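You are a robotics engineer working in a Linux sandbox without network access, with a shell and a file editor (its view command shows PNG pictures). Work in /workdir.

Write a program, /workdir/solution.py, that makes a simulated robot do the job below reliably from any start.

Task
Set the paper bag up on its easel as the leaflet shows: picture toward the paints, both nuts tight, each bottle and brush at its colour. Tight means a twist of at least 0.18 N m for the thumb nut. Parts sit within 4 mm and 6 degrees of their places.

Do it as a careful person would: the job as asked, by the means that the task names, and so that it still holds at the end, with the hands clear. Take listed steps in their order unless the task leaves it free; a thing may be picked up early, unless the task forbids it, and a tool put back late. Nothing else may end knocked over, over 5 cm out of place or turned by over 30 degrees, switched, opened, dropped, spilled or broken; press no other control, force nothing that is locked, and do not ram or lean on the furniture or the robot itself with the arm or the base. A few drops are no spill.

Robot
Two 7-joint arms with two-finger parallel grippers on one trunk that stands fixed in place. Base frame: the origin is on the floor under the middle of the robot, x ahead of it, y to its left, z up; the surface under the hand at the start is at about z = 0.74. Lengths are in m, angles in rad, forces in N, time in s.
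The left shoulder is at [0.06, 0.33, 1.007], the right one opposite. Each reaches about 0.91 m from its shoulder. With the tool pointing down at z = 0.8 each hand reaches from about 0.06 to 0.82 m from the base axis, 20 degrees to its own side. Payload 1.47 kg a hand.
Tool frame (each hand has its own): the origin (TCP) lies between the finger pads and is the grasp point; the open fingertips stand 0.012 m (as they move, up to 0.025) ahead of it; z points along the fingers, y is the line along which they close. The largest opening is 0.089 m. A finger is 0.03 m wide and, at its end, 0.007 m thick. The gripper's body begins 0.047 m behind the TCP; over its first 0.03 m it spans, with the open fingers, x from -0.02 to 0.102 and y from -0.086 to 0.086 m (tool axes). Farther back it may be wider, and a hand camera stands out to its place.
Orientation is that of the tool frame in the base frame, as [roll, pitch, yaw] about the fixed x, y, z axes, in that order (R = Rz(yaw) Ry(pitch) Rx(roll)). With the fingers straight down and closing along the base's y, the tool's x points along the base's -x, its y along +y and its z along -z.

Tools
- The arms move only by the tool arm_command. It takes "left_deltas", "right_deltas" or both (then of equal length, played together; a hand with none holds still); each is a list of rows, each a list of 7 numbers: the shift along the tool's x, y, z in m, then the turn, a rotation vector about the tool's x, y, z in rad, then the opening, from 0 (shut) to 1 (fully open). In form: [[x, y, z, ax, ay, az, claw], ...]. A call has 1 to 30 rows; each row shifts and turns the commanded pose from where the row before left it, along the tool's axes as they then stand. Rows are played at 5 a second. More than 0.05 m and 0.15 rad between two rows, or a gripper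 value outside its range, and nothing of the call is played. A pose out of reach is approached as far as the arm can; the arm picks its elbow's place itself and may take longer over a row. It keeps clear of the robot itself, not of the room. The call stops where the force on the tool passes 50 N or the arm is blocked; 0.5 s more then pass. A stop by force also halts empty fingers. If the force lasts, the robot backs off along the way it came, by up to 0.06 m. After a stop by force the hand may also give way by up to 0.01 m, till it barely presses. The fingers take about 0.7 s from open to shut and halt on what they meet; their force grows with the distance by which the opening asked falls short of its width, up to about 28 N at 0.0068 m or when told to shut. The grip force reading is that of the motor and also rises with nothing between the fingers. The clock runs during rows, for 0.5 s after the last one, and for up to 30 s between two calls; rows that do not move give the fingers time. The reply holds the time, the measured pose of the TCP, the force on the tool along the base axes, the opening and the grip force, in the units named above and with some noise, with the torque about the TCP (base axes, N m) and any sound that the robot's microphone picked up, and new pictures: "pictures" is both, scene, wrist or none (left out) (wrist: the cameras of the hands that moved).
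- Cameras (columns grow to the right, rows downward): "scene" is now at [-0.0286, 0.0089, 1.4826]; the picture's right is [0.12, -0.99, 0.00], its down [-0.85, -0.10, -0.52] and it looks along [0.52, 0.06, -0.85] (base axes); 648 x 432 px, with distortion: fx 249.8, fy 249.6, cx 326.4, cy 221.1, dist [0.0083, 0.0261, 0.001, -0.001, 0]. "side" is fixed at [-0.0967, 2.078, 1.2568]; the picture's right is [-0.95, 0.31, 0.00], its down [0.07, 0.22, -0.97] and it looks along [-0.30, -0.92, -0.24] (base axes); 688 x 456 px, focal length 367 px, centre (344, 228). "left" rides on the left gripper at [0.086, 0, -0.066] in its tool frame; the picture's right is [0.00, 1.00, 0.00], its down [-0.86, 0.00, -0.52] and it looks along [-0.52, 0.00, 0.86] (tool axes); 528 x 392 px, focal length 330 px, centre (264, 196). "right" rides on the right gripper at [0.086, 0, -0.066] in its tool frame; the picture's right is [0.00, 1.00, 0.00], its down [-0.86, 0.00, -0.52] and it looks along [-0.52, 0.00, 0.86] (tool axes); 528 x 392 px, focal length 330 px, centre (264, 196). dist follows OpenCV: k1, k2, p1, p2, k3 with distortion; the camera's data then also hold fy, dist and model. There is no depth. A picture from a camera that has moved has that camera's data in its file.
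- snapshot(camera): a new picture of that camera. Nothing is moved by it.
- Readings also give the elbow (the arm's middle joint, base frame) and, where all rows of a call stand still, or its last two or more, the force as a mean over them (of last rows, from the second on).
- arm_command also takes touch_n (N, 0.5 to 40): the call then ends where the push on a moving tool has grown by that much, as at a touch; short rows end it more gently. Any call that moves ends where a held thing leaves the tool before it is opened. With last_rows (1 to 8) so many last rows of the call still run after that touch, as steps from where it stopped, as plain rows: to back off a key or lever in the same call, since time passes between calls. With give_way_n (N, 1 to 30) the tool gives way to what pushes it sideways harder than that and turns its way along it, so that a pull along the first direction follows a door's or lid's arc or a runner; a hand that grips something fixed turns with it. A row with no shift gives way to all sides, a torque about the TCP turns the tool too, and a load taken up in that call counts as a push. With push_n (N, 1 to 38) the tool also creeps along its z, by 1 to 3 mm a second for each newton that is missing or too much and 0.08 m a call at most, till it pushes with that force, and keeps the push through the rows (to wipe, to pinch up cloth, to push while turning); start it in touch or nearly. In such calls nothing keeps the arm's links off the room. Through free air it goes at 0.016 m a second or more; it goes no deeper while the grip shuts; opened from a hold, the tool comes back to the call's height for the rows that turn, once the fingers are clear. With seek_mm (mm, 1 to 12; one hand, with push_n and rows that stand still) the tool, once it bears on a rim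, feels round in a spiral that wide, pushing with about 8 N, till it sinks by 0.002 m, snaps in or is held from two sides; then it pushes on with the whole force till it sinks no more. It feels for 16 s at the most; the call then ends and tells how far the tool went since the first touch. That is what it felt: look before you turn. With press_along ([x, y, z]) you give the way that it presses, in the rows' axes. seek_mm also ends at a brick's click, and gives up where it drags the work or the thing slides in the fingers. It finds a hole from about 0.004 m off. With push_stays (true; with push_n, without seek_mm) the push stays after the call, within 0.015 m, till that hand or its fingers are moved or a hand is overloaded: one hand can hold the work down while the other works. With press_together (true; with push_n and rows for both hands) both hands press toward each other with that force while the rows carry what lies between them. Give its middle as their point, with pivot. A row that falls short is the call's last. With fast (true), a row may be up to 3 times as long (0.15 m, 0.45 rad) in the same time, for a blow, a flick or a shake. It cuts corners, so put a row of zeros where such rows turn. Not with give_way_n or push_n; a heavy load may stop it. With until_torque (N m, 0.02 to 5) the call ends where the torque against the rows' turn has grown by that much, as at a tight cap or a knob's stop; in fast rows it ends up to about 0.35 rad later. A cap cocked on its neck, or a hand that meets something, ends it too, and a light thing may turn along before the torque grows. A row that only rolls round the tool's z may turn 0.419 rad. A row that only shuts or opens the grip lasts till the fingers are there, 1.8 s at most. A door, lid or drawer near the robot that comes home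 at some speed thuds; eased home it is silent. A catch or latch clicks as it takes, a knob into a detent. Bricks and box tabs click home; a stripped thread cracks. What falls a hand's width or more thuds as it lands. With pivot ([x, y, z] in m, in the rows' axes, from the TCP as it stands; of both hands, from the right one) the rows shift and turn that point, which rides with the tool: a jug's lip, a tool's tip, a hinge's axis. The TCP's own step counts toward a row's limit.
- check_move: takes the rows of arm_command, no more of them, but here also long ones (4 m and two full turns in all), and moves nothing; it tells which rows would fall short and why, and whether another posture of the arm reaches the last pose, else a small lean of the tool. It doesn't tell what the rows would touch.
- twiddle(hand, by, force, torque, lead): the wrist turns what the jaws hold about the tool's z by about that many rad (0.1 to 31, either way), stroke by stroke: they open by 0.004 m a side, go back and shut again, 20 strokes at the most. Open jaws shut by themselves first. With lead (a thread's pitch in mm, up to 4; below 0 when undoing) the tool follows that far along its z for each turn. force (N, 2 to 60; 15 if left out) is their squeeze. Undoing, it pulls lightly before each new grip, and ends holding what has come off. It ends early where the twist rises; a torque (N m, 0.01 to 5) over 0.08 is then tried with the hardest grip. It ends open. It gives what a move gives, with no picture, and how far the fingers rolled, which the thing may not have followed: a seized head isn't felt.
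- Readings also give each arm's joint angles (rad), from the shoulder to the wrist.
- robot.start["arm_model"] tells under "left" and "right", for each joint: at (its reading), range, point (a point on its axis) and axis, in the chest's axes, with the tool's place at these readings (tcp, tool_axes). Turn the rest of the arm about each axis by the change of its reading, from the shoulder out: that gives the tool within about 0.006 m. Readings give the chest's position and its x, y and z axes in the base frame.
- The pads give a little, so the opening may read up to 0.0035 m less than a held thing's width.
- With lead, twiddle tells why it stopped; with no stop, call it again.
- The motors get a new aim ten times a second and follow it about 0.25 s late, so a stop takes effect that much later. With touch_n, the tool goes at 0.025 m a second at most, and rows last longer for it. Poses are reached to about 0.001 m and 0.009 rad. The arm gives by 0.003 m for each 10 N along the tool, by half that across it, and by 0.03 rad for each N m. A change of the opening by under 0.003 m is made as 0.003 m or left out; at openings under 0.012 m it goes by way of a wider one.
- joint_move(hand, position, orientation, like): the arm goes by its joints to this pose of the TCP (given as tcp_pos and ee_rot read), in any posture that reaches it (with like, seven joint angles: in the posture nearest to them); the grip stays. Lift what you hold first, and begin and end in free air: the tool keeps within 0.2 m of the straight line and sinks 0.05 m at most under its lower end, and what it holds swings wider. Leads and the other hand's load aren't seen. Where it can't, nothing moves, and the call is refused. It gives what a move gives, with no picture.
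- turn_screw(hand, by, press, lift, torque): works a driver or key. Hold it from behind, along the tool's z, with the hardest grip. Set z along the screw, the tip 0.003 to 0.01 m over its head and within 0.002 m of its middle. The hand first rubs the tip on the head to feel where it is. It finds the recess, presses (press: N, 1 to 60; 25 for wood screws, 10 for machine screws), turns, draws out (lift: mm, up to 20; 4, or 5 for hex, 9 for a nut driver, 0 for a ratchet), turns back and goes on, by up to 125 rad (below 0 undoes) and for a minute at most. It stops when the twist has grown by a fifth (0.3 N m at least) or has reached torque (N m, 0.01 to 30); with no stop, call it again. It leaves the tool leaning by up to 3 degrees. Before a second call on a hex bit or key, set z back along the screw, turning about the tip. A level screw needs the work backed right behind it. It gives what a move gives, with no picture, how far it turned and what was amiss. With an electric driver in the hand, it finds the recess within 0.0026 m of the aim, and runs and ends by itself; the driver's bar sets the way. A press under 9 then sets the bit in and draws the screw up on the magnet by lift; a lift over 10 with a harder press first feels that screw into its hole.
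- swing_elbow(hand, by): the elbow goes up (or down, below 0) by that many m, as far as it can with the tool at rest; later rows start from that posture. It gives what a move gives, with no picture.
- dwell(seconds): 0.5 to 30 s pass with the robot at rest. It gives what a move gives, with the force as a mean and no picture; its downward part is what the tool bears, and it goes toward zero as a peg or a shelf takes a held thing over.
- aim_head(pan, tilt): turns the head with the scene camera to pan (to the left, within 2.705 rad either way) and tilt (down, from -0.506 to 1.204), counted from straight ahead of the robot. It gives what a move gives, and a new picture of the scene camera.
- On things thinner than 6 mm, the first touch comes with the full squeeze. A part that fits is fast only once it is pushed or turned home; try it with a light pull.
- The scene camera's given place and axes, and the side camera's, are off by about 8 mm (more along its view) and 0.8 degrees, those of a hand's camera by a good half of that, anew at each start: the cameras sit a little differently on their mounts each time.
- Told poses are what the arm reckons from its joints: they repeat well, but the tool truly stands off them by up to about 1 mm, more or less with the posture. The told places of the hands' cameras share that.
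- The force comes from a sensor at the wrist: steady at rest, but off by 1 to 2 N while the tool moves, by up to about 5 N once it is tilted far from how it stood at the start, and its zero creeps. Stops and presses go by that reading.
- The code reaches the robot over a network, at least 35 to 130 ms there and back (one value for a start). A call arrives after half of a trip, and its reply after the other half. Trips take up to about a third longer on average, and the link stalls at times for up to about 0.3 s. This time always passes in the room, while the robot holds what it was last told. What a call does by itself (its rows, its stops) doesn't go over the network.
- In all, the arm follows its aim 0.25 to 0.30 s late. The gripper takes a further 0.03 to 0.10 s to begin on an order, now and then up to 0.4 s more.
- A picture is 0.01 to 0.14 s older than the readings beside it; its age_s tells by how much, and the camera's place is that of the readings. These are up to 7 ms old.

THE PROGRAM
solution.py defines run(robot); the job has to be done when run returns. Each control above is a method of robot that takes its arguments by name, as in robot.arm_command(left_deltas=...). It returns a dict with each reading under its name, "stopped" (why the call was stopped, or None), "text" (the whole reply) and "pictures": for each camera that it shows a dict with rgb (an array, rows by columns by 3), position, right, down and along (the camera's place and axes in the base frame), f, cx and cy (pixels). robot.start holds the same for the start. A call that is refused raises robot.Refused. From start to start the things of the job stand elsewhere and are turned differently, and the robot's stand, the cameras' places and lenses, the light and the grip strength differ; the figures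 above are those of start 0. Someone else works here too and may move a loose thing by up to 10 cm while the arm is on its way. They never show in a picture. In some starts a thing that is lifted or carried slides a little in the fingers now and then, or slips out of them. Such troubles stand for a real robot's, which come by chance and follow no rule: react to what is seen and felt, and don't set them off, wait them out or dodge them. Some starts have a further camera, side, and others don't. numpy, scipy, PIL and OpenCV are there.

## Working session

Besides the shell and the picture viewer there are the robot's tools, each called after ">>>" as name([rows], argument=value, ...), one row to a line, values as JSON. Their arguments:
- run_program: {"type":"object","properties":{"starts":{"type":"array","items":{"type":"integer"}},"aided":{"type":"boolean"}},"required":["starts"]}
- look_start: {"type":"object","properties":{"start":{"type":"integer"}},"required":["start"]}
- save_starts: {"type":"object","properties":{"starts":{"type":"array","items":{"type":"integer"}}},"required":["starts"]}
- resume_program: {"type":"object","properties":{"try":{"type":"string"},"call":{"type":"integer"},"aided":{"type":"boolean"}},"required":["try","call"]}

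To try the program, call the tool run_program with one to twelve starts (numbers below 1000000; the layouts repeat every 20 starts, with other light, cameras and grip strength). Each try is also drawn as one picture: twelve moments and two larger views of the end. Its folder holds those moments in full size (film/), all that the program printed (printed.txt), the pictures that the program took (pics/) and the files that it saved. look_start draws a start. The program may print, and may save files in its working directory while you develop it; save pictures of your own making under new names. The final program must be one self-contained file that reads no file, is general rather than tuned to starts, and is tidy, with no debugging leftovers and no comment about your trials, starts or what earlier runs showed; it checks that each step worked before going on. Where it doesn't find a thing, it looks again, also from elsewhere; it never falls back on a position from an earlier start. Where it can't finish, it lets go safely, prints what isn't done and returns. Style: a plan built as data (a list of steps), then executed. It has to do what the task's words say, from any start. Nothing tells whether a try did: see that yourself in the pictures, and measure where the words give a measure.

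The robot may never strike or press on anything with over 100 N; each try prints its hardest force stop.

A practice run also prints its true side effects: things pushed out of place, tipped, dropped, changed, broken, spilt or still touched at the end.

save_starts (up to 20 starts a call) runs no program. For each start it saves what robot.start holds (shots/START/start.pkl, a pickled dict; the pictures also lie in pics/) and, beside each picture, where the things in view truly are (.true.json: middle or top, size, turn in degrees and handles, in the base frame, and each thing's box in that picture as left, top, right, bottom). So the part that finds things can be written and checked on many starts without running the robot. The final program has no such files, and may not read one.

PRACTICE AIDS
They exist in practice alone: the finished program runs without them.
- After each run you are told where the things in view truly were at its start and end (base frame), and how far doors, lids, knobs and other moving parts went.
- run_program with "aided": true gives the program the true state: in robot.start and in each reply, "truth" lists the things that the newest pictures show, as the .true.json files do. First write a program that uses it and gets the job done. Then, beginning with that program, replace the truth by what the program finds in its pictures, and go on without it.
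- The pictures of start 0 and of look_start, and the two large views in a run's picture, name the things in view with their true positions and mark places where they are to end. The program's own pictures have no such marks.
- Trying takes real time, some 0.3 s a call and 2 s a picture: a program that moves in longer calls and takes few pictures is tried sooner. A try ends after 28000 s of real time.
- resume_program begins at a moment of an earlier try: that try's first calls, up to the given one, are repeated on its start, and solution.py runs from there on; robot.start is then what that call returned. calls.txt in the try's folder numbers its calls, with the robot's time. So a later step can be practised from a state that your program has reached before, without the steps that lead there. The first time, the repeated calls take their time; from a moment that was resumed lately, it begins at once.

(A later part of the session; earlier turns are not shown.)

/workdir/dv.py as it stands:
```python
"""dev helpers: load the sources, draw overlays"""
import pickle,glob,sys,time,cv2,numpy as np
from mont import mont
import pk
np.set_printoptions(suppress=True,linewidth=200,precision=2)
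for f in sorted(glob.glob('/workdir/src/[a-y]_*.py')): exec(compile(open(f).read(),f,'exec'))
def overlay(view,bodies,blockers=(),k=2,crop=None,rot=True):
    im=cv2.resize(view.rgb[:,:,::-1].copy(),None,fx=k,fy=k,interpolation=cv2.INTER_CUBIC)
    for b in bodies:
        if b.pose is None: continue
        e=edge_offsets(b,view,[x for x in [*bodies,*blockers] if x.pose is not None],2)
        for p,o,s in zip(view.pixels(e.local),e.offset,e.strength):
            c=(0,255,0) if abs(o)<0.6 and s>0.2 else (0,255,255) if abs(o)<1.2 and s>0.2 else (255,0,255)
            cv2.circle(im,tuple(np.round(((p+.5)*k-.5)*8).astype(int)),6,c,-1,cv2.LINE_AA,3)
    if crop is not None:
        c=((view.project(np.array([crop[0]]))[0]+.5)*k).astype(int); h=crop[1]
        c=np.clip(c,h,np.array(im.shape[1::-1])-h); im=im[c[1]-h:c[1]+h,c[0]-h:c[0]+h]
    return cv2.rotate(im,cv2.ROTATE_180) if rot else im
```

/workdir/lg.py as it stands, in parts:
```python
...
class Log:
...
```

>>> run_program(starts=[100,101,103,107,112,116,117,118], aided=true)

```text
start 100: the program ran to its end; ended at 746 s after 459 calls; force stops 0; side effects: none; picture: runs/015_start100/film.png
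truly, at the start (base frame, m): grooved upright middle [0.393, 0.371, 0.859], turned -90.0 degrees; grooved upright middle [0.393, 0.281, 0.859], turned -90.0 degrees; half painted gift bag middle [0.5, 0.326, 0.86], turned -90.0 degrees; slotted bar middle [0.303, 0.326, 0.754], turned -90.0 degrees; barn red craft bottle middle [0.373, -0.326, 0.799], turned -84.0 degrees; pine craft bottle middle [0.381, -0.129, 0.799], turned -117.0 degrees; black mop brush middle [0.498, -0.269, 0.828], turned -90.0 degrees; blue mop brush middle [0.498, -0.189, 0.828], turned -90.0 degrees; thumb nut middle [0.318, -0.212, 0.756], turned -132.0 degrees; thumb nut middle [0.229, -0.265, 0.753], turned 98.0 degrees; easel base middle [0.428, 0.046, 0.764], turned -90.0 degrees; easel work board middle [0.408, 0.046, 0.755], turned -90.0 degrees; bag easel leaflet middle [0.743, -0.13, 0.873], turned -75.0 degrees
truly, at the end (base frame, m): grooved upright middle [0.463, 0.119, 0.865], turned -92.0 degrees; grooved upright middle [0.463, -0.028, 0.865], turned -90.0 degrees; half painted gift bag middle [0.463, 0.045, 0.886], turned -90.0 degrees; slotted bar middle [0.464, 0.047, 0.955], turned -90.0 degrees; barn red craft bottle middle [0.392, 0.146, 0.809], turned -24.0 degrees; pine craft bottle middle [0.393, 0.086, 0.809], turned -86.0 degrees; black mop brush middle [0.393, -0.009, 0.834], turned -60.0 degrees; blue mop brush middle [0.393, -0.059, 0.834], turned -120.0 degrees; thumb nut middle [0.463, 0.119, 0.967], turned -81.0 degrees; thumb nut middle [0.229, -0.265, 0.753], turned 98.0 degrees
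Trying to screw on the left nut: the left hand fell short of its aim
Trying to screw on the left nut: the left hand fell short of its aim
Trying to screw on the right nut: the left hand has no clear way
Trying to screw on the right nut: the left hand has no clear way
Trying to screw on the right nut: the left hand has no clear way
Not done: screw on the right nut.

start 101: the program ran to its end; ended at 872 s after 484 calls; force stops 0; side effects: none; picture: runs/015_start101/film.png
truly, at the start (base frame, m): grooved upright middle [0.543, 0.221, 0.859], turned -90.0 degrees; grooved upright middle [0.543, 0.131, 0.859], turned -90.0 degrees; half painted gift bag middle [0.65, 0.176, 0.86], turned -90.0 degrees; slotted bar middle [0.429, 0.198, 0.754], turned -79.0 degrees; barn red craft bottle middle [0.566, -0.45, 0.799], turned -127.0 degrees; pine craft bottle middle [0.587, -0.285, 0.799], turned 143.0 degrees; black mop brush middle [0.648, -0.419, 0.828], turned -90.0 degrees; blue mop brush middle [0.648, -0.339, 0.828], turned -90.0 degrees; thumb nut middle [0.52, -0.282, 0.756], turned -106.0 degrees; thumb nut middle [0.455, -0.44, 0.756], turned 165.0 degrees; easel work board middle [0.558, -0.104, 0.755], turned -90.0 degrees; easel base middle [0.578, -0.104, 0.764], turned -90.0 degrees
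truly, at the end (base frame, m): grooved upright middle [0.613, -0.03, 0.865], turned -91.0 degrees; grooved upright middle [0.613, -0.177, 0.865], turned -91.0 degrees; half painted gift bag middle [0.613, -0.103, 0.886], turned -89.0 degrees; slotted bar middle [0.614, -0.103, 0.955], turned -90.0 degrees; barn red craft bottle middle [0.543, -0.003, 0.809], turned -68.0 degrees; pine craft bottle middle [0.543, -0.064, 0.809], turned -68.0 degrees; black mop brush middle [0.542, -0.159, 0.834], turned -61.0 degrees; blue mop brush middle [0.543, -0.209, 0.834], turned -59.0 degrees; thumb nut middle [0.613, -0.03, 0.967], turned -81.0 degrees; thumb nut middle [0.613, -0.177, 0.97], turned -161.0 degrees
Trying to screw on the left nut: the right hand fell short of its aim
Trying to screw on the right nut: the right hand fell short of its aim
Trying to screw on the right nut: the right hand fell short of its aim
Trying to screw on the right nut: the right hand fell short of its aim
The right nut does not show at its place.
Not done: screw on the right nut.

start 103: the program ran to its end; ended at 438 s after 261 calls; force stops 0; side effects: none; picture: runs/015_start103/film.png
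truly, at the start (base frame, m): grooved upright middle [0.493, 0.371, 0.859], turned -90.0 degrees; grooved upright middle [0.493, 0.281, 0.859], turned -90.0 degrees; half painted gift bag middle [0.6, 0.326, 0.86], turned -90.0 degrees; slotted bar middle [0.648, 0.346, 0.754], turned 91.0 degrees; barn red craft bottle middle [0.457, -0.239, 0.799], turned -141.0 degrees; pine craft bottle middle [0.462, -0.176, 0.799], turned -66.0 degrees; black mop brush middle [0.598, -0.269, 0.828], turned -90.0 degrees; blue mop brush middle [0.598, -0.189, 0.828], turned -90.0 degrees; thumb nut middle [0.336, -0.216, 0.752], turned -159.0 degrees; thumb nut middle [0.378, -0.322, 0.756], turned -4.0 degrees; easel base middle [0.528, 0.046, 0.764], turned -90.0 degrees; easel work board middle [0.508, 0.046, 0.755], turned -90.0 degrees
truly, at the end (base frame, m): grooved upright middle [0.448, 0.389, 0.859], turned -87.0 degrees; grooved upright middle [0.542, -0.004, 0.865], turned -87.0 degrees; half painted gift bag middle [0.551, 0.35, 0.86], turned -87.0 degrees; slotted bar middle [0.605, 0.373, 0.754], turned 94.0 degrees; barn red craft bottle middle [0.462, 0.164, 0.809], turned -103.0 degrees; pine craft bottle middle [0.465, 0.104, 0.809], turned -32.0 degrees; black mop brush middle [0.471, 0.01, 0.834], turned -20.0 degrees; blue mop brush middle [0.586, -0.163, 0.828], turned -90.0 degrees; thumb nut middle [0.327, -0.212, 0.752], turned -143.0 degrees; thumb nut middle [0.375, -0.31, 0.756], turned -1.0 degrees
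Trying to stand the left upright: the left upright slipped out of the fingers
Trying to stand the left upright: the left upright cannot be gripped where it is
Trying to stand the left upright: the left upright cannot be gripped where it is
Trying to stand the red bottle: the red bottle has shifted
Trying to stand the green bottle: the green bottle has shifted
Trying to stand the black brush: the black brush has shifted
Trying to stand the blue brush: the blue brush is not where it was
Trying to stand the blue brush: the blue brush is not where it was
Trying to stand the blue brush: the blue brush cannot be gripped where it is
Not done: stand the left upright, slide the bag in, lay the bar on, screw on the left nut, screw on the right nut, stand the blue brush.

start 107: the program ran to its end; ended at 792 s after 468 calls; force stops 0; side effects: easel nut1 on the floor; picture: runs/015_start107/film.png
truly, at the start (base frame, m): grooved upright middle [0.643, 0.271, 0.859], turned -90.0 degrees; grooved upright middle [0.643, 0.181, 0.859], turned -90.0 degrees; half painted gift bag middle [0.75, 0.226, 0.86], turned -90.0 degrees; slotted bar middle [0.586, 0.245, 0.754], turned 95.0 degrees; barn red craft bottle middle [0.69, -0.374, 0.799], turned 104.0 degrees; pine craft bottle middle [0.683, -0.244, 0.799], turned 110.0 degrees; black mop brush middle [0.748, -0.369, 0.828], turned -90.0 degrees; blue mop brush middle [0.748, -0.289, 0.828], turned -90.0 degrees; thumb nut middle [0.56, -0.248, 0.756], turned 152.0 degrees; thumb nut middle [0.573, -0.373, 0.756], turned 127.0 degrees
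truly, at the end (base frame, m): grooved upright middle [0.713, 0.02, 0.865], turned -91.0 degrees; grooved upright middle [0.713, -0.127, 0.865], turned -90.0 degrees; half painted gift bag middle [0.713, -0.054, 0.886], turned -90.0 degrees; slotted bar middle [0.713, -0.054, 0.955], turned 90.0 degrees; barn red craft bottle middle [0.643, 0.046, 0.809], turned -176.0 degrees; pine craft bottle middle [0.644, -0.014, 0.809], turned 106.0 degrees; black mop brush middle [0.643, -0.109, 0.834], turned -61.0 degrees; blue mop brush middle [0.643, -0.159, 0.834], turned -89.0 degrees; thumb nut middle [0.713, 0.02, 0.97], turned -175.0 degrees; thumb nut middle [0.365, -0.305, 0.007], turned -70.0 degrees
Trying to screw on the left nut: the left nut slipped out of the fingers
Trying to screw on the left nut: the left hand fell short of its aim
Trying to screw on the left nut: the left hand fell short of its aim
Trying to screw on the right nut: the right nut cannot be gripped where it is
Trying to screw on the right nut: the right nut cannot be gripped where it is
Trying to screw on the right nut: the right nut cannot be gripped where it is
Trying to stand the red bottle: the red bottle slipped out of the fingers
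The left nut does not show at its place.
Not done: screw on the left nut, screw on the right nut.

start 112: the program ran to its end; ended at 893 s after 527 calls; force stops 0; side effects: none; picture: runs/015_start112/film.png
truly, at the start (base frame, m): grooved upright middle [0.443, 0.371, 0.859], turned -90.0 degrees; grooved upright middle [0.443, 0.281, 0.859], turned -90.0 degrees; half painted gift bag middle [0.55, 0.326, 0.86], turned -90.0 degrees; slotted bar middle [0.353, 0.326, 0.754], turned -90.0 degrees; barn red craft bottle middle [0.404, -0.254, 0.799], turned -122.0 degrees; pine craft bottle middle [0.407, -0.14, 0.799], turned 61.0 degrees; black mop brush middle [0.548, -0.269, 0.828], turned -90.0 degrees; blue mop brush middle [0.548, -0.189, 0.828], turned -90.0 degrees; thumb nut middle [0.298, -0.117, 0.756], turned 68.0 degrees; thumb nut middle [0.3, -0.305, 0.756], turned 106.0 degrees; easel work board middle [0.458, 0.046, 0.755], turned -90.0 degrees; easel base middle [0.478, 0.046, 0.764], turned -90.0 degrees
truly, at the end (base frame, m): grooved upright middle [0.513, 0.12, 0.865], turned -90.0 degrees; grooved upright middle [0.513, -0.027, 0.865], turned -92.0 degrees; half painted gift bag middle [0.513, 0.047, 0.886], turned -90.0 degrees; slotted bar middle [0.513, 0.046, 0.955], turned -91.0 degrees; barn red craft bottle middle [0.443, 0.146, 0.809], turned -92.0 degrees; pine craft bottle middle [0.443, 0.086, 0.809], turned 91.0 degrees; black mop brush middle [0.442, -0.009, 0.834], turned -60.0 degrees; blue mop brush middle [0.443, -0.058, 0.834], turned -120.0 degrees; thumb nut middle [0.513, -0.027, 0.967], turned 105.0 degrees; thumb nut middle [0.513, 0.12, 0.97], turned 83.0 degrees
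Trying to screw on the left nut: the left nut cannot be gripped where it is
Trying to screw on the left nut: the left nut slipped out of the fingers
Trying to screw on the left nut: the left hand fell short of its aim
Trying to screw on the right nut: the right hand fell short of its aim
Trying to screw on the right nut: the right hand fell short of its aim
The left nut does not show at its place.
Not done: screw on the left nut.

start 116: the program ran to its end; ended at 958 s after 537 calls; force stops 0; side effects: none; picture: runs/015_start116/film.png
truly, at the start (base frame, m): grooved upright middle [0.493, 0.321, 0.859], turned -90.0 degrees; grooved upright middle [0.493, 0.231, 0.859], turned -90.0 degrees; half painted gift bag middle [0.6, 0.276, 0.86], turned -90.0 degrees; slotted bar middle [0.403, 0.276, 0.754], turned -90.0 degrees; barn red craft bottle middle [0.484, -0.267, 0.799], turned 159.0 degrees; pine craft bottle middle [0.475, -0.197, 0.799], turned 61.0 degrees; black mop brush middle [0.598, -0.319, 0.828], turned -90.0 degrees; blue mop brush middle [0.598, -0.239, 0.828], turned -90.0 degrees; thumb nut middle [0.421, -0.203, 0.756], turned -143.0 degrees; thumb nut middle [0.336, -0.361, 0.752], turned -105.0 degrees; easel work board middle [0.508, -0.004, 0.755], turned -90.0 degrees; easel base middle [0.528, -0.004, 0.764], turned -90.0 degrees
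truly, at the end (base frame, m): grooved upright middle [0.563, 0.069, 0.865], turned -91.0 degrees; grooved upright middle [0.563, -0.077, 0.865], turned -91.0 degrees; half painted gift bag middle [0.563, -0.004, 0.886], turned -89.0 degrees; slotted bar middle [0.564, -0.003, 0.955], turned -90.0 degrees; barn red craft bottle middle [0.494, 0.096, 0.809], turned -143.0 degrees; pine craft bottle middle [0.493, 0.036, 0.809], turned 90.0 degrees; black mop brush middle [0.493, -0.059, 0.834], turned -62.0 degrees; blue mop brush middle [0.493, -0.109, 0.834], turned -57.0 degrees; thumb nut middle [0.563, 0.069, 0.967], turned -125.0 degrees; thumb nut middle [0.563, -0.077, 0.967], turned 81.0 degrees
Trying to screw on the right nut: the right hand fell short of its aim
The easel is set up.

start 117: the program ran to its end; ended at 717 s after 446 calls; force stops 0; side effects: none; picture: runs/015_start117/film.png
truly, at the start (base frame, m): grooved upright middle [0.443, 0.371, 0.859], turned -90.0 degrees; grooved upright middle [0.443, 0.281, 0.859], turned -90.0 degrees; half painted gift bag middle [0.55, 0.326, 0.86], turned -90.0 degrees; slotted bar middle [0.341, 0.312, 0.754], turned -48.0 degrees; barn red craft bottle middle [0.397, -0.284, 0.799], turned 116.0 degrees; pine craft bottle middle [0.428, -0.196, 0.799], turned -22.0 degrees; black mop brush middle [0.548, -0.269, 0.828], turned -90.0 degrees; blue mop brush middle [0.548, -0.189, 0.828], turned -90.0 degrees; thumb nut middle [0.298, -0.095, 0.756], turned 13.0 degrees; thumb nut middle [0.282, -0.232, 0.753], turned 91.0 degrees; easel base middle [0.478, 0.046, 0.764], turned -90.0 degrees; easel work board middle [0.458, 0.046, 0.755], turned -90.0 degrees
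truly, at the end (base frame, m): grooved upright middle [0.513, 0.12, 0.865], turned -91.0 degrees; grooved upright middle [0.513, -0.028, 0.865], turned -90.0 degrees; half painted gift bag middle [0.513, 0.045, 0.886], turned -90.0 degrees; slotted bar middle [0.513, 0.047, 0.955], turned -90.0 degrees; barn red craft bottle middle [0.443, 0.146, 0.809], turned 146.0 degrees; pine craft bottle middle [0.444, 0.086, 0.809], turned 12.0 degrees; black mop brush middle [0.443, -0.009, 0.834], turned -59.0 degrees; blue mop brush middle [0.443, -0.059, 0.834], turned -119.0 degrees; thumb nut middle [0.513, 0.12, 0.968], turned 38.0 degrees; thumb nut middle [0.282, -0.232, 0.753], turned 91.0 degrees
Trying to screw on the left nut: the left hand fell short of its aim
Trying to screw on the left nut: the left hand fell short of its aim
Trying to screw on the left nut: the left hand fell short of its aim
Trying to screw on the right nut: the left hand has no clear way
Trying to screw on the right nut: the left hand has no clear way
Trying to screw on the right nut: the left hand has no clear way
The left nut does not show at its place.
Not done: screw on the left nut, screw on the right nut.

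start 118: the program ran to its end; ended at 794 s after 476 calls; force stops 0; side effects: none; picture: runs/015_start118/film.png
truly, at the start (base frame, m): grooved upright middle [0.543, 0.421, 0.859], turned -90.0 degrees; grooved upright middle [0.543, 0.331, 0.859], turned -90.0 degrees; half painted gift bag middle [0.65, 0.376, 0.86], turned -90.0 degrees; slotted bar middle [0.453, 0.376, 0.754], turned -90.0 degrees; barn red craft bottle middle [0.604, -0.379, 0.756], turned 0.0 degrees; pine craft bottle middle [0.515, -0.138, 0.799], turned 25.0 degrees; black mop brush middle [0.648, -0.219, 0.828], turned -90.0 degrees; blue mop brush middle [0.648, -0.139, 0.828], turned -90.0 degrees; thumb nut middle [0.4, -0.198, 0.756], turned 72.0 degrees; thumb nut middle [0.488, -0.284, 0.756], turned 6.0 degrees; easel base middle [0.578, 0.096, 0.764], turned -90.0 degrees; easel work board middle [0.558, 0.096, 0.755], turned -90.0 degrees
truly, at the end (base frame, m): grooved upright middle [0.613, 0.17, 0.865], turned -90.0 degrees; grooved upright middle [0.613, 0.023, 0.865], turned -89.0 degrees; half painted gift bag middle [0.613, 0.097, 0.886], turned -90.0 degrees; slotted bar middle [0.613, 0.096, 0.955], turned -91.0 degrees; barn red craft bottle middle [0.543, 0.196, 0.809], turned 101.0 degrees; pine craft bottle middle [0.543, 0.136, 0.809], turned -35.0 degrees; black mop brush middle [0.543, 0.041, 0.834], turned -59.0 degrees; blue mop brush middle [0.543, -0.009, 0.834], turned -119.0 degrees; thumb nut middle [0.613, 0.169, 0.969], turned 108.0 degrees
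Trying to screw on the left nut: the left hand fell short of its aim
Trying to screw on the left nut: the left hand fell short of its aim
Trying to screw on the left nut: the left hand fell short of its aim
Trying to screw on the right nut: the right nut cannot be gripped where it is
Trying to screw on the right nut: the right nut cannot be gripped where it is
Trying to screw on the right nut: the right nut cannot be gripped where it is
The left nut does not show at its place.
Not done: screw on the left nut, screw on the right nut.
```

```bash
cd /workdir; f=$(find runs/015_start103 -name dbg.txt); grep -v "gauge\|measure_held\|steer" $f | cut -c1-230 | sed -n 14,75p
```

```text
[  72.2 #53]  take_stock -> [ 0.47  0.36  0.    0.01 -0.   -0.26] cpu 40.3
[  72.2 #53]  install right upright
[  72.2 #53]   pick right upright left tilt 0 cam [ 0. -1.  0.] slack 249 roll -83 bend 57 at [  0.   0. 157.]
[ 107.8 #58]    resight -> True right upright [16] [-33.5 235.    4.2   0.    0.    0.8] err [0.4 0.6 0.2] true tilt 0 yaw -90.0 cpu 0.5
[ 117.5 #63]   pick -> opening 24.1 cpu 0.6
[ 117.5 #63]   lower_into right upright left tilt 0 cam [ 0. -1. -0.] slack 78 roll -54 bend 70 final True at [ 35.  -73.5  10.    0.    0.    0. ]
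[ 125.5 #68]    watch -> right tilt 18 cam [-0.8  0.5 -0.3] slack 297 roll -99 bend 34 cpu 0.1
[ 134.5 #76]    sink -> False [ 0.12  0.14 16.43] [ 0.5 -0.1 -0.6]
[ 136.0 #77]    sink -> False [0.12 0.04 2.03] [ 0.3 -0.2 -0.3]
[ 137.8 #78]    sink -> True [ 0.31 -0.25  0.14] [ 0.1 -0.3  0.7]
[ 141.7 #83]   confirm -> True right upright cpu 1.3
[ 141.7 #83]  install left upright
[ 141.7 #83]   pick left upright left tilt 0 cam [1. 0. 0.] slack 250 roll -5 bend 57 at [  0.   0. 157.]
[ 151.2 #88]    resight -> True left upright [24] [-35.7 325.    4.3  -0.    0.    0.3] err [-0.3  0.6  0.3] true tilt 0 yaw -90.0 cpu 0.5
[ 160.7 #93]       stop: stopped in row 7 (left hand): the held thing left the tool; the commanded pose is now the measured one [ 0.5  0.  -0.6] [0.   0.03 0.  ]
[ 160.7 #93]    !! pick the left upright slipped out of the fingers
[ 160.7 #93]   !! install the left upright slipped out of the fingers
[ 160.7 #93]  install left upright
[ 160.7 #93]   find left upright
[ 165.6 #95]       stop: stopped in row 21 (left hand): the held thing left the tool; the commanded pose is now the measured one [ 0.4 -0.1  0.2] [0.01 0.05 0.  ]
[ 170.9 #99]    search -> left upright [25, 26] not found cpu 4.1
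[ 185.5 #105]    search -> left upright [27, 28] [-95.3 195.5  16.5  64.4  74.2 -70.2] err [-102.5  140.2  -99.6] true tilt 0 yaw -87.0 cpu 4.0
[ 185.5 #105]   !! install the left upright cannot be gripped where it is
[ 185.5 #105]  install left upright
[ 185.5 #105]   find left upright
[ 200.2 #111]    search -> left upright [29, 30] not found cpu 5.4
[ 212.4 #117]    search -> left upright [31, 32] [ -79.5 -104.    44.1  -76.3   59.5   63.8] err [-99.2  52.4 -72. ] true tilt 0 yaw -87.0 cpu 5.3
[ 212.4 #117]   !! install the left upright cannot be gripped where it is
[ 212.4 #117]  install red bottle
[ 212.4 #117]   pick red bottle right tilt 0 cam [0. 1. 0.] slack 312 roll -77 bend 37 at [ 0.  0. 50.]
[ 226.3 #123]    resight -> True red bottle [33] [ -81.1 -267.4    0.8   -0.     0.     0.4] err [-0.5  1.2  0.6] true tilt 0 yaw -138.0 cpu 0.5
[ 226.3 #123]    !! pick the red bottle has shifted
[ 226.3 #123]   !! install the red bottle has shifted
[ 226.3 #123]  install red bottle
[ 226.3 #123]   pick red bottle right tilt 0 cam [0.5 0.9 0. ] slack 308 roll -45 bend 43 at [ 0.  0. 82.]
[ 229.2 #126]    resight -> True red bottle [34] [ -80.8 -267.3    0.9   -0.     0.     0.4] err [-0.1  1.3  0.7] true tilt 0 yaw -138.0 cpu 0.6
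[ 237.9 #131]   pick -> opening 24.4 cpu 0.6
[ 237.9 #131]   lower_into red bottle right tilt 0 cam [-0.  1.  0.] slack 72 roll -42 bend 63 final True at [-35. 100.  10.   0.  -0.  30.]
[ 251.7 #140]    watch -> left tilt 36 cam [-0.9  0.1 -0.5] slack 396 roll -106 bend 48 cpu 0.1
[ 262.8 #148]    sink -> False [ 0.11 -0.38 15.58] [-0.1 -0.1 -0.6]
[ 264.4 #149]    sink -> False [ 0.72 -0.32  3.18] [ 0.2 -0.1 -0.6]
[ 266.2 #150]    sink -> True [ 0.72 -0.32 -0.02] [-0.2 -0.3  0.3]
[ 270.0 #155]   confirm -> True red bottle cpu 1.5
[ 270.0 #155]  install green bottle
[ 270.0 #155]   pick green bottle right tilt 0 cam [0.5 0.9 0. ] slack 282 roll -39 bend 44 at [ 0.  0. 82.]
[ 284.6 #163]    resight -> True green bottle [42] [ -65.5 -222.     0.3   -0.     0.    -4.5] err [0.6 0.9 0.2] true tilt 0 yaw -62.0 cpu 0.5
[ 284.6 #163]    !! pick the green bottle has shifted
[ 284.6 #163]   !! install the green bottle has shifted
[ 284.6 #163]  install green bottle
[ 284.6 #163]   pick green bottle right tilt 0 cam [0.5 0.9 0. ] slack 286 roll -35 bend 43 at [ 0.  0. 82.]
[ 286.8 #166]    resight -> True green bottle [43] [ -65.5 -222.     0.5   -0.     0.    -4.4] err [0.4 1.2 0.3] true tilt 0 yaw -62.0 cpu 0.6
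[ 295.7 #171]   pick -> opening 24.8 cpu 0.6
[ 295.7 #171]   lower_into green bottle right tilt 0 cam [-0.1  1.   0. ] slack 120 roll -46 bend 57 final True at [-35.  40.  10.   0.   0.  30.]
[ 306.9 #179]    watch -> left tilt 36 cam [-0.9  0.1 -0.5] slack 380 roll -98 bend 54 cpu 0.1
[ 316.5 #187]    sink -> False [ 0.09  0.23 15.38] [-0.4  0.1 -0.5]
[ 318.0 #188]    sink -> False [ 0.44 -0.49  3.18] [ 0.  -0.6 -0.5]
[ 319.8 #189]    sink -> True [ 0.35 -0.39  0.08] [-0.1 -0.2  0.4]
[ 323.6 #194]   confirm -> True green bottle cpu 1.5
[ 323.6 #194]  install black brush
[ 323.6 #194]   pick black brush right tilt 0 cam [ 0.5  0.9 -0. ] slack 169 roll -53 bend 53 at [ 0.  0. 96.]
[ 334.2 #199]    resight -> True black brush [51] [  68.5 -315.     4.3   -0.     0.    -9.1] err [-1.4  0.9  0.3] true tilt 0 yaw -86.0 cpu 0.6
[ 334.2 #199]    !! pick the black brush has shifted
```

View /workdir/runs/015_start103/film.png

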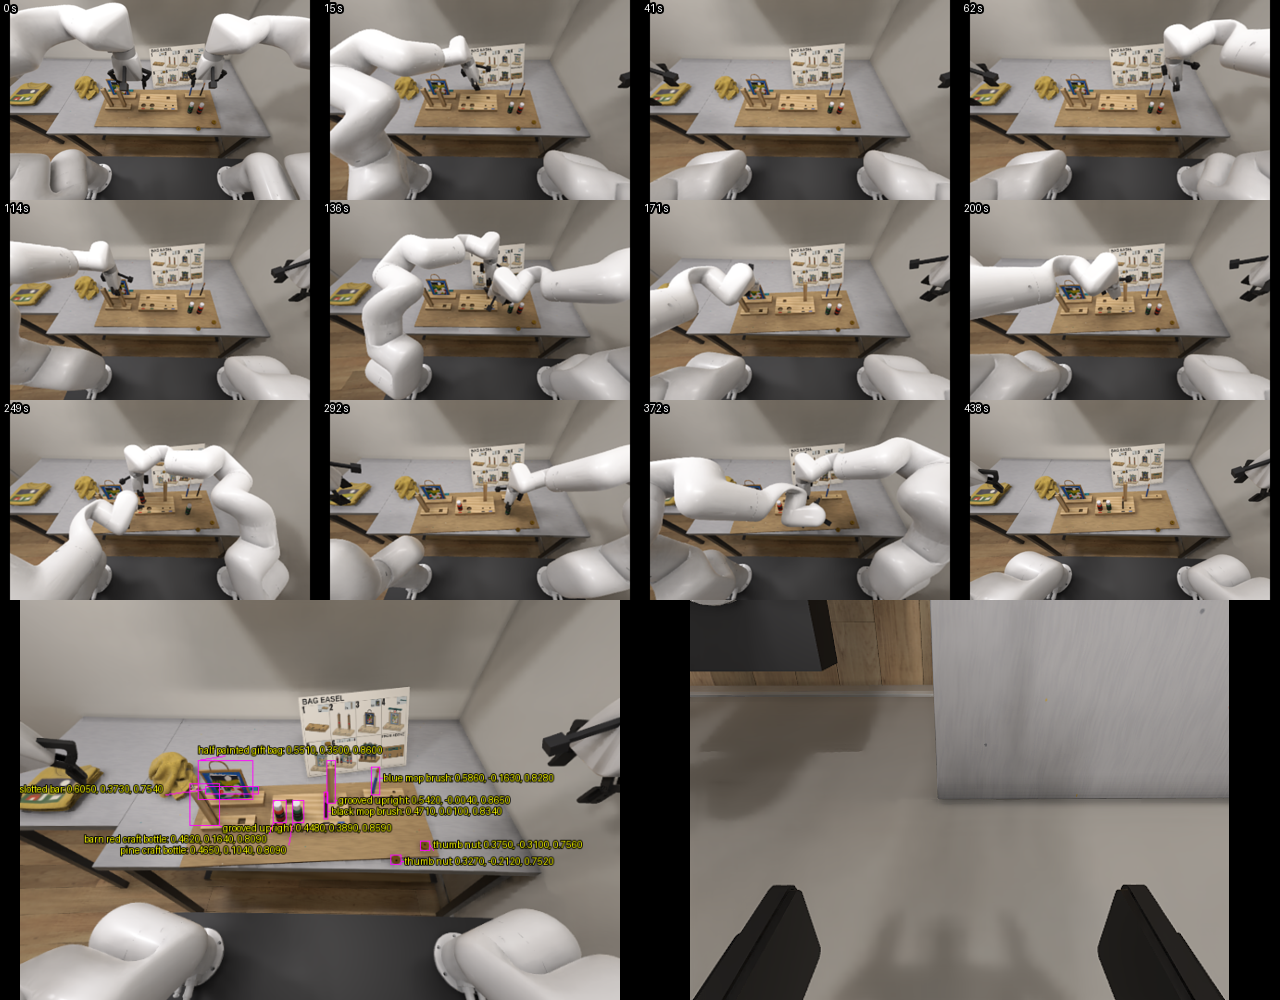

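```bash
cd /workdir; cat > t20.py <<'E'
"""truth changes over a run"""
from lg import *
L=Log(sys.argv[1]); words=sys.argv[2].split(','); last={}
for e in L.ev:
    if e[0]!='call' or not e[4].get('truth'): continue
    for t in e[4]['truth']:
        if any(w in t['name'] for w in words):
            c=np.array(t['centre'])*1000; old=last.setdefault(t['name'],[])
            if not any(norm(c-o)<2 for o in old): print('#',e[1],round(e[4]['time']),t['name'],c,'yaw',t.get('yaw'),'tilt',t.get('tilt')); old.append(c)
E
cat > t21.py <<'E'
"""calls in a range"""
from lg import *
L=Log(sys.argv[1])
for n in range(int(sys.argv[2]),int(sys.argv[3])+1):
    _,_,name,k,r=L.calls[n]
    if name=='check_move': continue
    side='left' if 'left_deltas' in k or k.get('hand')=='left' or k.get('camera')=='left' else 'right'
    rows=np.array(k.get(side+'_deltas',[[0]*7]))
    print(n,round(r.get('time',0),1),name[:8],side[0],len(rows),'sum',(rows[:,:3].sum(0)*1000).round(1),np.degrees(rows[:,3:6].sum(0)).round(1),{a:b for a,b in k.items() if 'deltas' not in a and a not in('like','position','orientation','camera','hand')},'|',*([(np.array(r[side+'_tcp_pos'])*1000).round(1),'F',np.array(r[side+'_wrist_force']),'M',np.array(r[side+'_ft_torque']),'o',round(r[side+'_opening']*1000,1),'g',r[side+'_finger_force']] if side+'_tcp_pos' in r else []),(r.get('stopped') or '')[:70],[l for l in r['text'].split('\n') if 'sound' in l or 'heard' in l] or '')
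E
python t20.py 015_start103 board,base,upright; python t21.py 015_start103 86 97
```

```text
87 151.2 arm_comm l 18 sum [-311.6 -188.9    9.3] [ -0.3   0.4 -90.8] {} | [ 492.3  371.4 1003.9] F [ 0.3 -0.1  0.3] M [0.01 0.05 0.  ] o 40.0 g 0.1  
88 0 snapshot l 1 sum [0 0 0] [0. 0. 0.] {} |  
89 152.7 arm_comm l 1 sum [ 0.9 -0.4  1.2] [ 0. -0. -0.] {} | [ 493.7  371.7 1002.9] F [0.3 0.1 0.3] M [-0.02  0.04 -0.01] o 40.0 g 0.1  
90 156.0 arm_comm l 13 sum [-0.3 -0.  62.1] [ 0. -0. -0.] {'touch_n': 5} | [493.9 372.4 940.1] F [ 0.   0.  -0.1] M [ 0.    0.   -0.01] o 40.0 g 0.0  
91 157.4 arm_comm l 4 sum [-0.3  0.3  5.7] [ 0. -0. -0.] {'touch_n': 3} | [493.6 372.1 934.9] F [ 0.5 -0.3  0.3] M [0.04 0.07 0.  ] o 40.0 g 0.0  
92 158.7 arm_comm l 1 sum [0. 0. 0.] [ 0. -0. -0.] {} | [493.7 372.1 935. ] F [ 0.1 -0.3  0.2] M [0.02 0.01 0.  ] o 24.1 g 28.1  
93 160.7 arm_comm l 7 sum [  0.1  -0.1 -50. ] [ 0. -0. -0.] {} | [493.1 371.8 984.1] F [ 0.5  0.  -0.6] M [0.   0.03 0.  ] o 5.6 g 26.9 stopped in row 7 (left hand): the held thing left the tool; the comman 
95 165.6 arm_comm l 21 sum [ 12.4 -61.9  -1.2] [   0.1   -0.1 -149.4] {} | [419.5 414.5 985.6] F [ 0.4 -0.1  0.2] M [0.01 0.05 0.  ] o 0.0 g 22.0 stopped in row 21 (left hand): the held thing left the tool; the comma 
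96 0 snapshot l 1 sum [0 0 0] [0. 0. 0.] {} |  Traceback (most recent call last):
  File "/workdir/t20.py", line 9, in <module>
    if not any(norm(c-o)<2 for o in old): print('#',e[1],round(e[4]['time']),t['name'],c,'yaw',t.get('yaw'),'tilt',t.get('tilt')); old.append(c)
                                                               ~~~~^^^^^^^^
KeyError: 'time'
```

```bash
cd /workdir; sed -i "s/round(e\[4\]\['time'\]),//" t20.py; python t20.py 015_start103 board,base,upright; for s in 107 112; do f=$(find runs/015_start$s -name dbg.txt); grep -B4 -A8 "stop: .*left the tool" $f | grep -v gauge | cut -c1-200 | head -40; echo; done
```

```text
# 1 grooved upright [493. 371. 859.] yaw -90.0 tilt 0
# 1 grooved upright [493. 281. 859.] yaw -90.0 tilt 0
# 1 easel base [528.  46. 764.] yaw -90.0 tilt 0
# 1 easel work board [508.  46. 755.] yaw -90.0 tilt 0
# 63 grooved upright [493. 281. 908.] yaw -88.0 tilt 0
# 65 grooved upright [563. -28. 917.] yaw -90.0 tilt 0
# 71 grooved upright [563. -28. 899.] yaw -90.0 tilt 0
# 72 grooved upright [563. -28. 890.] yaw -90.0 tilt 0
# 75 grooved upright [563. -28. 888.] yaw -90.0 tilt 0
# 76 grooved upright [563. -27. 881.] yaw -90.0 tilt 0
# 77 grooved upright [563. -27. 867.] yaw -90.0 tilt 0
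# 78 grooved upright [563. -28. 865.] yaw -90.0 tilt 0
# 95 grooved upright [450. 387. 859.] yaw -87.0 tilt 1
# 95 grooved upright [542.  -4. 865.] yaw -87.0 tilt 0
# 95 easel work board [482.  66. 755.] yaw -87.0 tilt 0
# 95 easel base [502.  67. 764.] yaw -87.0 tilt 0
# 96 grooved upright [446. 391. 859.] yaw -87.0 tilt 1
# 98 grooved upright [448. 389. 859.] yaw -87.0 tilt 0
[ 313.5 #185]     resight -> True left nut [48] [-104.8 -319.2   -0.     0.     0.     0. ] err [0.5 0.1 0.1] true tilt 0 yaw 127.0 cpu 0.4
[ 322.0 #190]    pick -> opening 26.0 cpu 0.5
[ 322.0 #190]    lower_into left nut right tilt 20 cam [0.8 0.5 0.3] slack 40 roll -2 bend 57 final True at [ 34.94  73.68 217.     0.01   0.01 -30.  ]
[ 325.2 #192]        stop: stopped in row 14 (right hand): the held thing left the tool; the commanded pose is now the measured one [ 0.1 -0.9  0.7] [0.09 0.03 0.05]
[ 325.2 #192]        TEXT heard: thud
[ 325.2 #192]     !! lower_into the left nut slipped out of the fingers
[ 325.2 #192]    !! install the left nut slipped out of the fingers
[ 325.2 #192]   !! tighten the left nut slipped out of the fingers
[ 325.2 #192]  tighten left nut
[ 325.2 #192]   install left nut
[ 325.2 #192]    find left nut
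[ 328.9 #194]        TEXT heard: thud
--
[ 531.3 #310]    resight -> True red bottle [67] [  12.3 -320.     0.     0.     0.    -0. ] err [0.8 0.  0. ] true tilt 0 yaw 104.0 cpu 0.6
[ 539.7 #315]   pick -> opening 24.9 cpu 0.7
[ 539.7 #315]   lower_into red bottle right tilt 10 cam [0.9 0.5 0.2] slack 68 roll 3 bend 52 final True at [-35. 100.  10.   0.  -0.  60.]
[ 541.6 #317]       stop: stopped in row 7 (right hand): the held thing left the tool; the commanded pose is now the measured one [-0.4 -0.4  0.4] [ 0.08 -0.05  0.02]
[ 541.6 #317]    !! lower_into the red bottle slipped out of the fingers
[ 541.6 #317]   !! install the red bottle slipped out of the fingers
[ 541.6 #317]  install red bottle
[ 541.6 #317]   find red bottle
[ 550.6 #323]    search -> red bottle [68, 69] [ -65.  -335.2   16.3   83.7   59.3  -83. ] err [ 1.  -0.3 -0. ] true tilt 90 yaw 161.0 cpu 5.1
[ 550.6 #323]   pick red bottle right tilt 20 cam [-0.3 -0.9 -0.4] slack 177 roll 68 bend 44 at [ 9. -0. 57.]
[ 560.0 #326]    resight -> True red bottle [70] [ -64.9 -334.9   16.5   83.5   59.   -83.3] err [ 0.7 -0.2  0.4] true tilt 90 yaw 161.0 cpu 0.7

[ 321.7 #204]     resight -> True left nut [50] [-179.1 -349.5    0.1    0.     0.    -0.2] err [-0.4  0.4 -0. ] true tilt 0 yaw 106.0 cpu 0.4
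[ 330.2 #209]    pick -> opening 28.1 cpu 0.5
[ 330.2 #209]    lower_into left nut right tilt 10 cam [ 0.  -1.  -0.2] slack 74 roll 129 bend 68 final True at [ 34.83  73.62 217.     0.     0.01 -60.  ]
[ 331.6 #211]        stop: stopped in row 4 (right hand): the held thing left the tool; the commanded pose is now the measured one [ 0.1  0.2 -0.3] [-0.05  0.03 -0.02]
[ 331.6 #211]     !! lower_into the left nut slipped out of the fingers
[ 331.6 #211]    !! install the left nut slipped out of the fingers
[ 331.6 #211]   !! tighten the left nut slipped out of the fingers
[ 331.6 #211]  tighten left nut
[ 331.6 #211]   install left nut
[ 331.6 #211]    find left nut
[ 343.8 #217]     search -> left nut [51, 52] [-150.  -349.6    0.1    0.     0.    -0.2] err [-0.3  0.5 -0. ] true tilt 0 yaw 136.0 cpu 1.7
[ 343.8 #217]    pick left nut right tilt 10 cam [ 0.9 -0.5 -0.2] slack 413 roll 25 bend 35 at [-0.  0.  4.]
```

```bash
cd /workdir; for s in 100 101 118; do f=$(find runs/015_start$s -name dbg.txt); grep -A26 "tighten left nut" $f | head -44| grep -v "gauge\|steer\|measure_held" | cut -c1-220; echo; done
```

```text
[ 297.6 #184]  tighten left nut
[ 297.6 #184]   install left nut
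[ 297.6 #184]    pick left nut left tilt 0 cam [ 0.9 -0.5  0. ] slack 124 roll 34 bend 47 at [0. 0. 4.]
[ 313.3 #190]     resight -> True left nut [48] [-109.9 -258.     0.1    0.     0.     0.1] err [ 0.4 -0.1  0.1] true tilt 0 yaw -132.0 cpu 0.4
[ 321.4 #195]    pick -> opening 27.2 cpu 1.2
[ 321.4 #195]    lower_into left nut left tilt 0 cam [ 0.9  0.5 -0. ] slack 203 roll 58 bend 67 final True at [ 34.22  72.77 217.     0.     0.01  60.  ]
[ 336.5 #204]     watch -> right tilt 36 cam [ 0.5 -0.7 -0.5] slack 175 roll 71 bend 62 cpu 0.1
[ 345.0 #212]     sink -> False [-0.12  0.22  0.84] [0.1 0.  0.2]
[ 346.4 #213]     sink -> True [0.08 0.12 0.84] [0.2 0.2 0.8]
[ 349.9 #218]    confirm -> True left nut cpu 1.3
[ 349.9 #218]   choose_stroke -> left tilt 0 cam [-0.3  1.   0. ] slack 208 roll 133 bend 66 sweep 180 cpu 0.4
[ 426.9 #250]   !! tighten the left hand fell short of its aim
[ 426.9 #250]  tighten left nut
[ 426.9 #250]   install left nut
[ 426.9 #250]   choose_stroke -> left tilt 0 cam [-0.3  1.   0. ] slack 207 roll 133 bend 66 sweep 180 cpu 0.4
[ 445.5 #260]   !! tighten the left hand fell short of its aim
[ 445.5 #260]  tighten left nut
[ 445.5 #260]   install left nut
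[ 445.5 #260]   choose_stroke -> left tilt 0 cam [-0.3  1.   0. ] slack 207 roll 133 bend 66 sweep 180 cpu 0.5
[ 506.4 #287]      stop: stopped in row 5 (left hand): the torque grew by the amount asked; the commanded pose is now the measured one [ 0.3 -0.4  0. ] [ 0.04  0.01 -0.15]
[ 515.1 #291]      stop: stopped in row 21 (left hand): the torque grew by the amount asked; the commanded pose is now the measured one [ 0.1 -0.3 -0.1] [ 0.03 -0.03 -0.01]
[ 519.1 #295]   confirm -> True left nut cpu 0.7
[ 519.1 #295]  tighten right nut
[ 519.1 #295]   install right nut
[ 519.1 #295]    pick right nut left tilt 32 cam [-0.8 -0.1 -0.5] slack 99 roll -61 bend 57 at [-4.  0. 13.]
[ 519.1 #296]     check_move: left hand would fall short: row 14, 15, 16, 17, 18, 19, 20, 21 (row 14: the arm would meet the other arm; short by 0.008 m and 0.07 rad; no clear posture reaches the last pose from here)
[ 519.1 #297]     check_move: left hand would fall short: row 13, 14, 15, 16, 17, 18, 19, 20, 21, 22 (row 13: the arm would meet the other arm; short by 0.023 m and 0.157 rad; no clear posture reaches the last pose from 
[ 519.1 #298]     check_move: left hand would fall short: row 15, 16, 17, 18, 19, 20, 21, 22, 23 (row 15: the arm would meet the other arm; short by 0.023 m and 0.14 rad; no clear posture reaches the last pose from here)
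[ 519.1 #299]     check_move: left hand would fall short: row 26, 27 (row 26: the arm would meet the other arm; short by 0.008 m and 0.07 rad; no clear posture reaches the last pose from here; it does with the tool turne
[ 524.2 #301]     check_move: left hand would fall short: row 15, 16, 17, 18, 19, 20, 21 (row 15: the arm would meet the other arm; short by 0.004 m and 0.035 rad; no clear posture reaches the last pose from here)
[ 524.2 #302]     check_move: left hand would fall short: row 14, 15, 16, 17, 18, 19, 20, 21, 22 (row 14: the arm would meet the other arm; short by 0.018 m and 0.157 rad; no clear posture reaches the last pose from here

[ 284.2 #177]  tighten left nut
[ 284.2 #177]   install left nut
[ 284.2 #177]    pick left nut right tilt 0 cam [ 0.9 -0.5  0. ] slack 263 roll 36 bend 32 at [0. 0. 2.]
[ 297.2 #182]     resight -> True left nut [48] [ -57.6 -178.4    0.    -0.     0.     0.1] err [-0.2  0.3  0. ] true tilt 0 yaw -106.0 cpu 0.4
[ 305.6 #187]    pick -> opening 26.8 cpu 0.6
[ 305.6 #187]    lower_into left nut right tilt 0 cam [ 1. -0. -0.] slack 49 roll 29 bend 80 final True at [ 34.42  73.24 217.    -0.     0.    30.  ]
[ 317.7 #193]     watch -> left tilt 36 cam [ 0.   0.8 -0.6] slack 95 roll 91 bend 75 cpu 0.1
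[ 326.5 #201]     sink -> False [0.14 0.33 0.74] [ 0.  -0.2 -0.3]
[ 328.0 #202]     sink -> True [ 0.39  0.33 -0.16] [ 0.  -0.2  0.3]
[ 331.8 #207]    confirm -> True left nut cpu 1.3
[ 331.8 #207]   choose_stroke -> right tilt 0 cam [-0.9  0.5  0. ] slack 51 roll -121 bend 79 sweep 180 cpu 0.5
[ 393.0 #232]   !! tighten the right hand fell short of its aim
[ 393.0 #232]  tighten left nut
[ 393.0 #232]   install left nut
[ 393.0 #232]   choose_stroke -> right tilt 0 cam [-0.9  0.5  0. ] slack 51 roll -121 bend 79 sweep 180 cpu 0.5
[ 490.6 #272]      stop: stopped in row 3 (right hand): the torque grew by the amount asked; the commanded pose is now the measured one [ 0.1 -0.1  0.2] [-0.01  0.07 -0.16]
[ 499.8 #276]      stop: stopped in row 21 (right hand): the torque grew by the amount asked; the commanded pose is now the measured one [-0.3 -0.5  0. ] [ 0.07 -0.03  0.01]
[ 503.6 #280]   confirm -> True left nut cpu 0.6
[ 503.6 #280]  tighten right nut
[ 503.6 #280]   install right nut
[ 503.6 #280]    pick right nut right tilt 0 cam [0.5 0.9 0. ] slack 315 roll -76 bend 28 at [0. 0. 2.]
[ 510.1 #283]     resight -> True right nut [59] [-122.7 -336.9   -0.    -0.     0.     0.1] err [0.  0.2 0. ] true tilt 0 yaw 165.0 cpu 0.4
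[ 518.7 #288]    pick -> opening 26.8 cpu 0.5
[ 518.7 #288]    lower_into right nut right tilt 0 cam [0. 1. 0.] slack 100 roll -74 bend 73 final True at [ 35.18 -73.01 217.    -0.     0.    30.  ]
[ 533.2 #294]     watch -> left tilt 54 cam [-0.5 -0.9  0. ] slack 247 roll -14 bend 16 cpu 0.2

[ 290.3 #179]  tighten left nut
[ 290.3 #179]   install left nut
[ 290.3 #179]    pick left nut left tilt 0 cam [0.5 0.9 0. ] slack 97 roll 117 bend 50 at [0. 0. 4.]
[ 301.4 #184]     resight -> True left nut [48] [-178.1 -293.9    0.    -0.     0.    -0.1] err [0.2 0.3 0. ] true tilt 0 yaw 72.0 cpu 0.4
[ 309.9 #189]    pick -> opening 27.3 cpu 0.5
[ 309.9 #189]    lower_into left nut left tilt 0 cam [-0.  1.  0.] slack 97 roll 106 bend 74 final True at [ 34.92  73.78 217.     0.     0.01  30.  ]
[ 321.3 #195]     watch -> right tilt 36 cam [-0.8  0.5 -0.3] slack 206 roll -89 bend 30 cpu 0.1
[ 330.3 #203]     sink -> False [-0.3  -0.25  0.33] [ 0.2  0.1 -0.9]
[ 331.7 #204]     sink -> True [ 0.23 -0.25  0.33] [0.3 0.2 0.6]
[ 335.4 #209]    confirm -> True left nut cpu 1.3
[ 335.4 #209]   choose_stroke -> left tilt 0 cam [-0.3  1.   0. ] slack 101 roll 121 bend 72 sweep 180 cpu 0.5
[ 411.3 #240]   !! tighten the left hand fell short of its aim
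[ 411.3 #240]  tighten left nut
[ 411.3 #240]   install left nut
[ 411.3 #240]   choose_stroke -> left tilt 0 cam [-0.3  1.   0. ] slack 100 roll 121 bend 72 sweep 180 cpu 0.5
[ 417.5 #242]   !! tighten the left hand fell short of its aim
[ 417.5 #242]  tighten left nut
[ 417.5 #242]   install left nut
[ 417.5 #242]   choose_stroke -> left tilt 0 cam [-0.3  1.   0. ] slack 100 roll 121 bend 72 sweep 180 cpu 0.5
[ 444.3 #255]   !! tighten the left hand fell short of its aim
[ 444.3 #255]  tighten right nut
[ 444.3 #255]   install right nut
[ 444.3 #255]    pick right nut right tilt 10 cam [-0.5  0.9  0.2] slack 271 roll -129 bend 38 at [-0.  0.  4.]
[ 452.8 #261]     resight -> True right nut [58] [ -89.6 -379.4   -0.    -0.     0.    -0. ] err [ 0.6  0.4 -0. ] true tilt 0 yaw 6.0 cpu 0.4
[ 461.6 #266]    pick -> opening 26.0 cpu 0.5
[ 461.6 #266]    lower_into right nut right tilt 10 cam [0.5 0.9 0.2] slack 67 roll -31 bend 67 final True at [ 34.19 -73.37 217.    -0.01   0.01 -60.  ]
[ 472.4 #271]     watch -> left tilt 36 cam [-0.8 -0.  -0.6] slack 264 roll -129 bend 43 cpu 0.1
```

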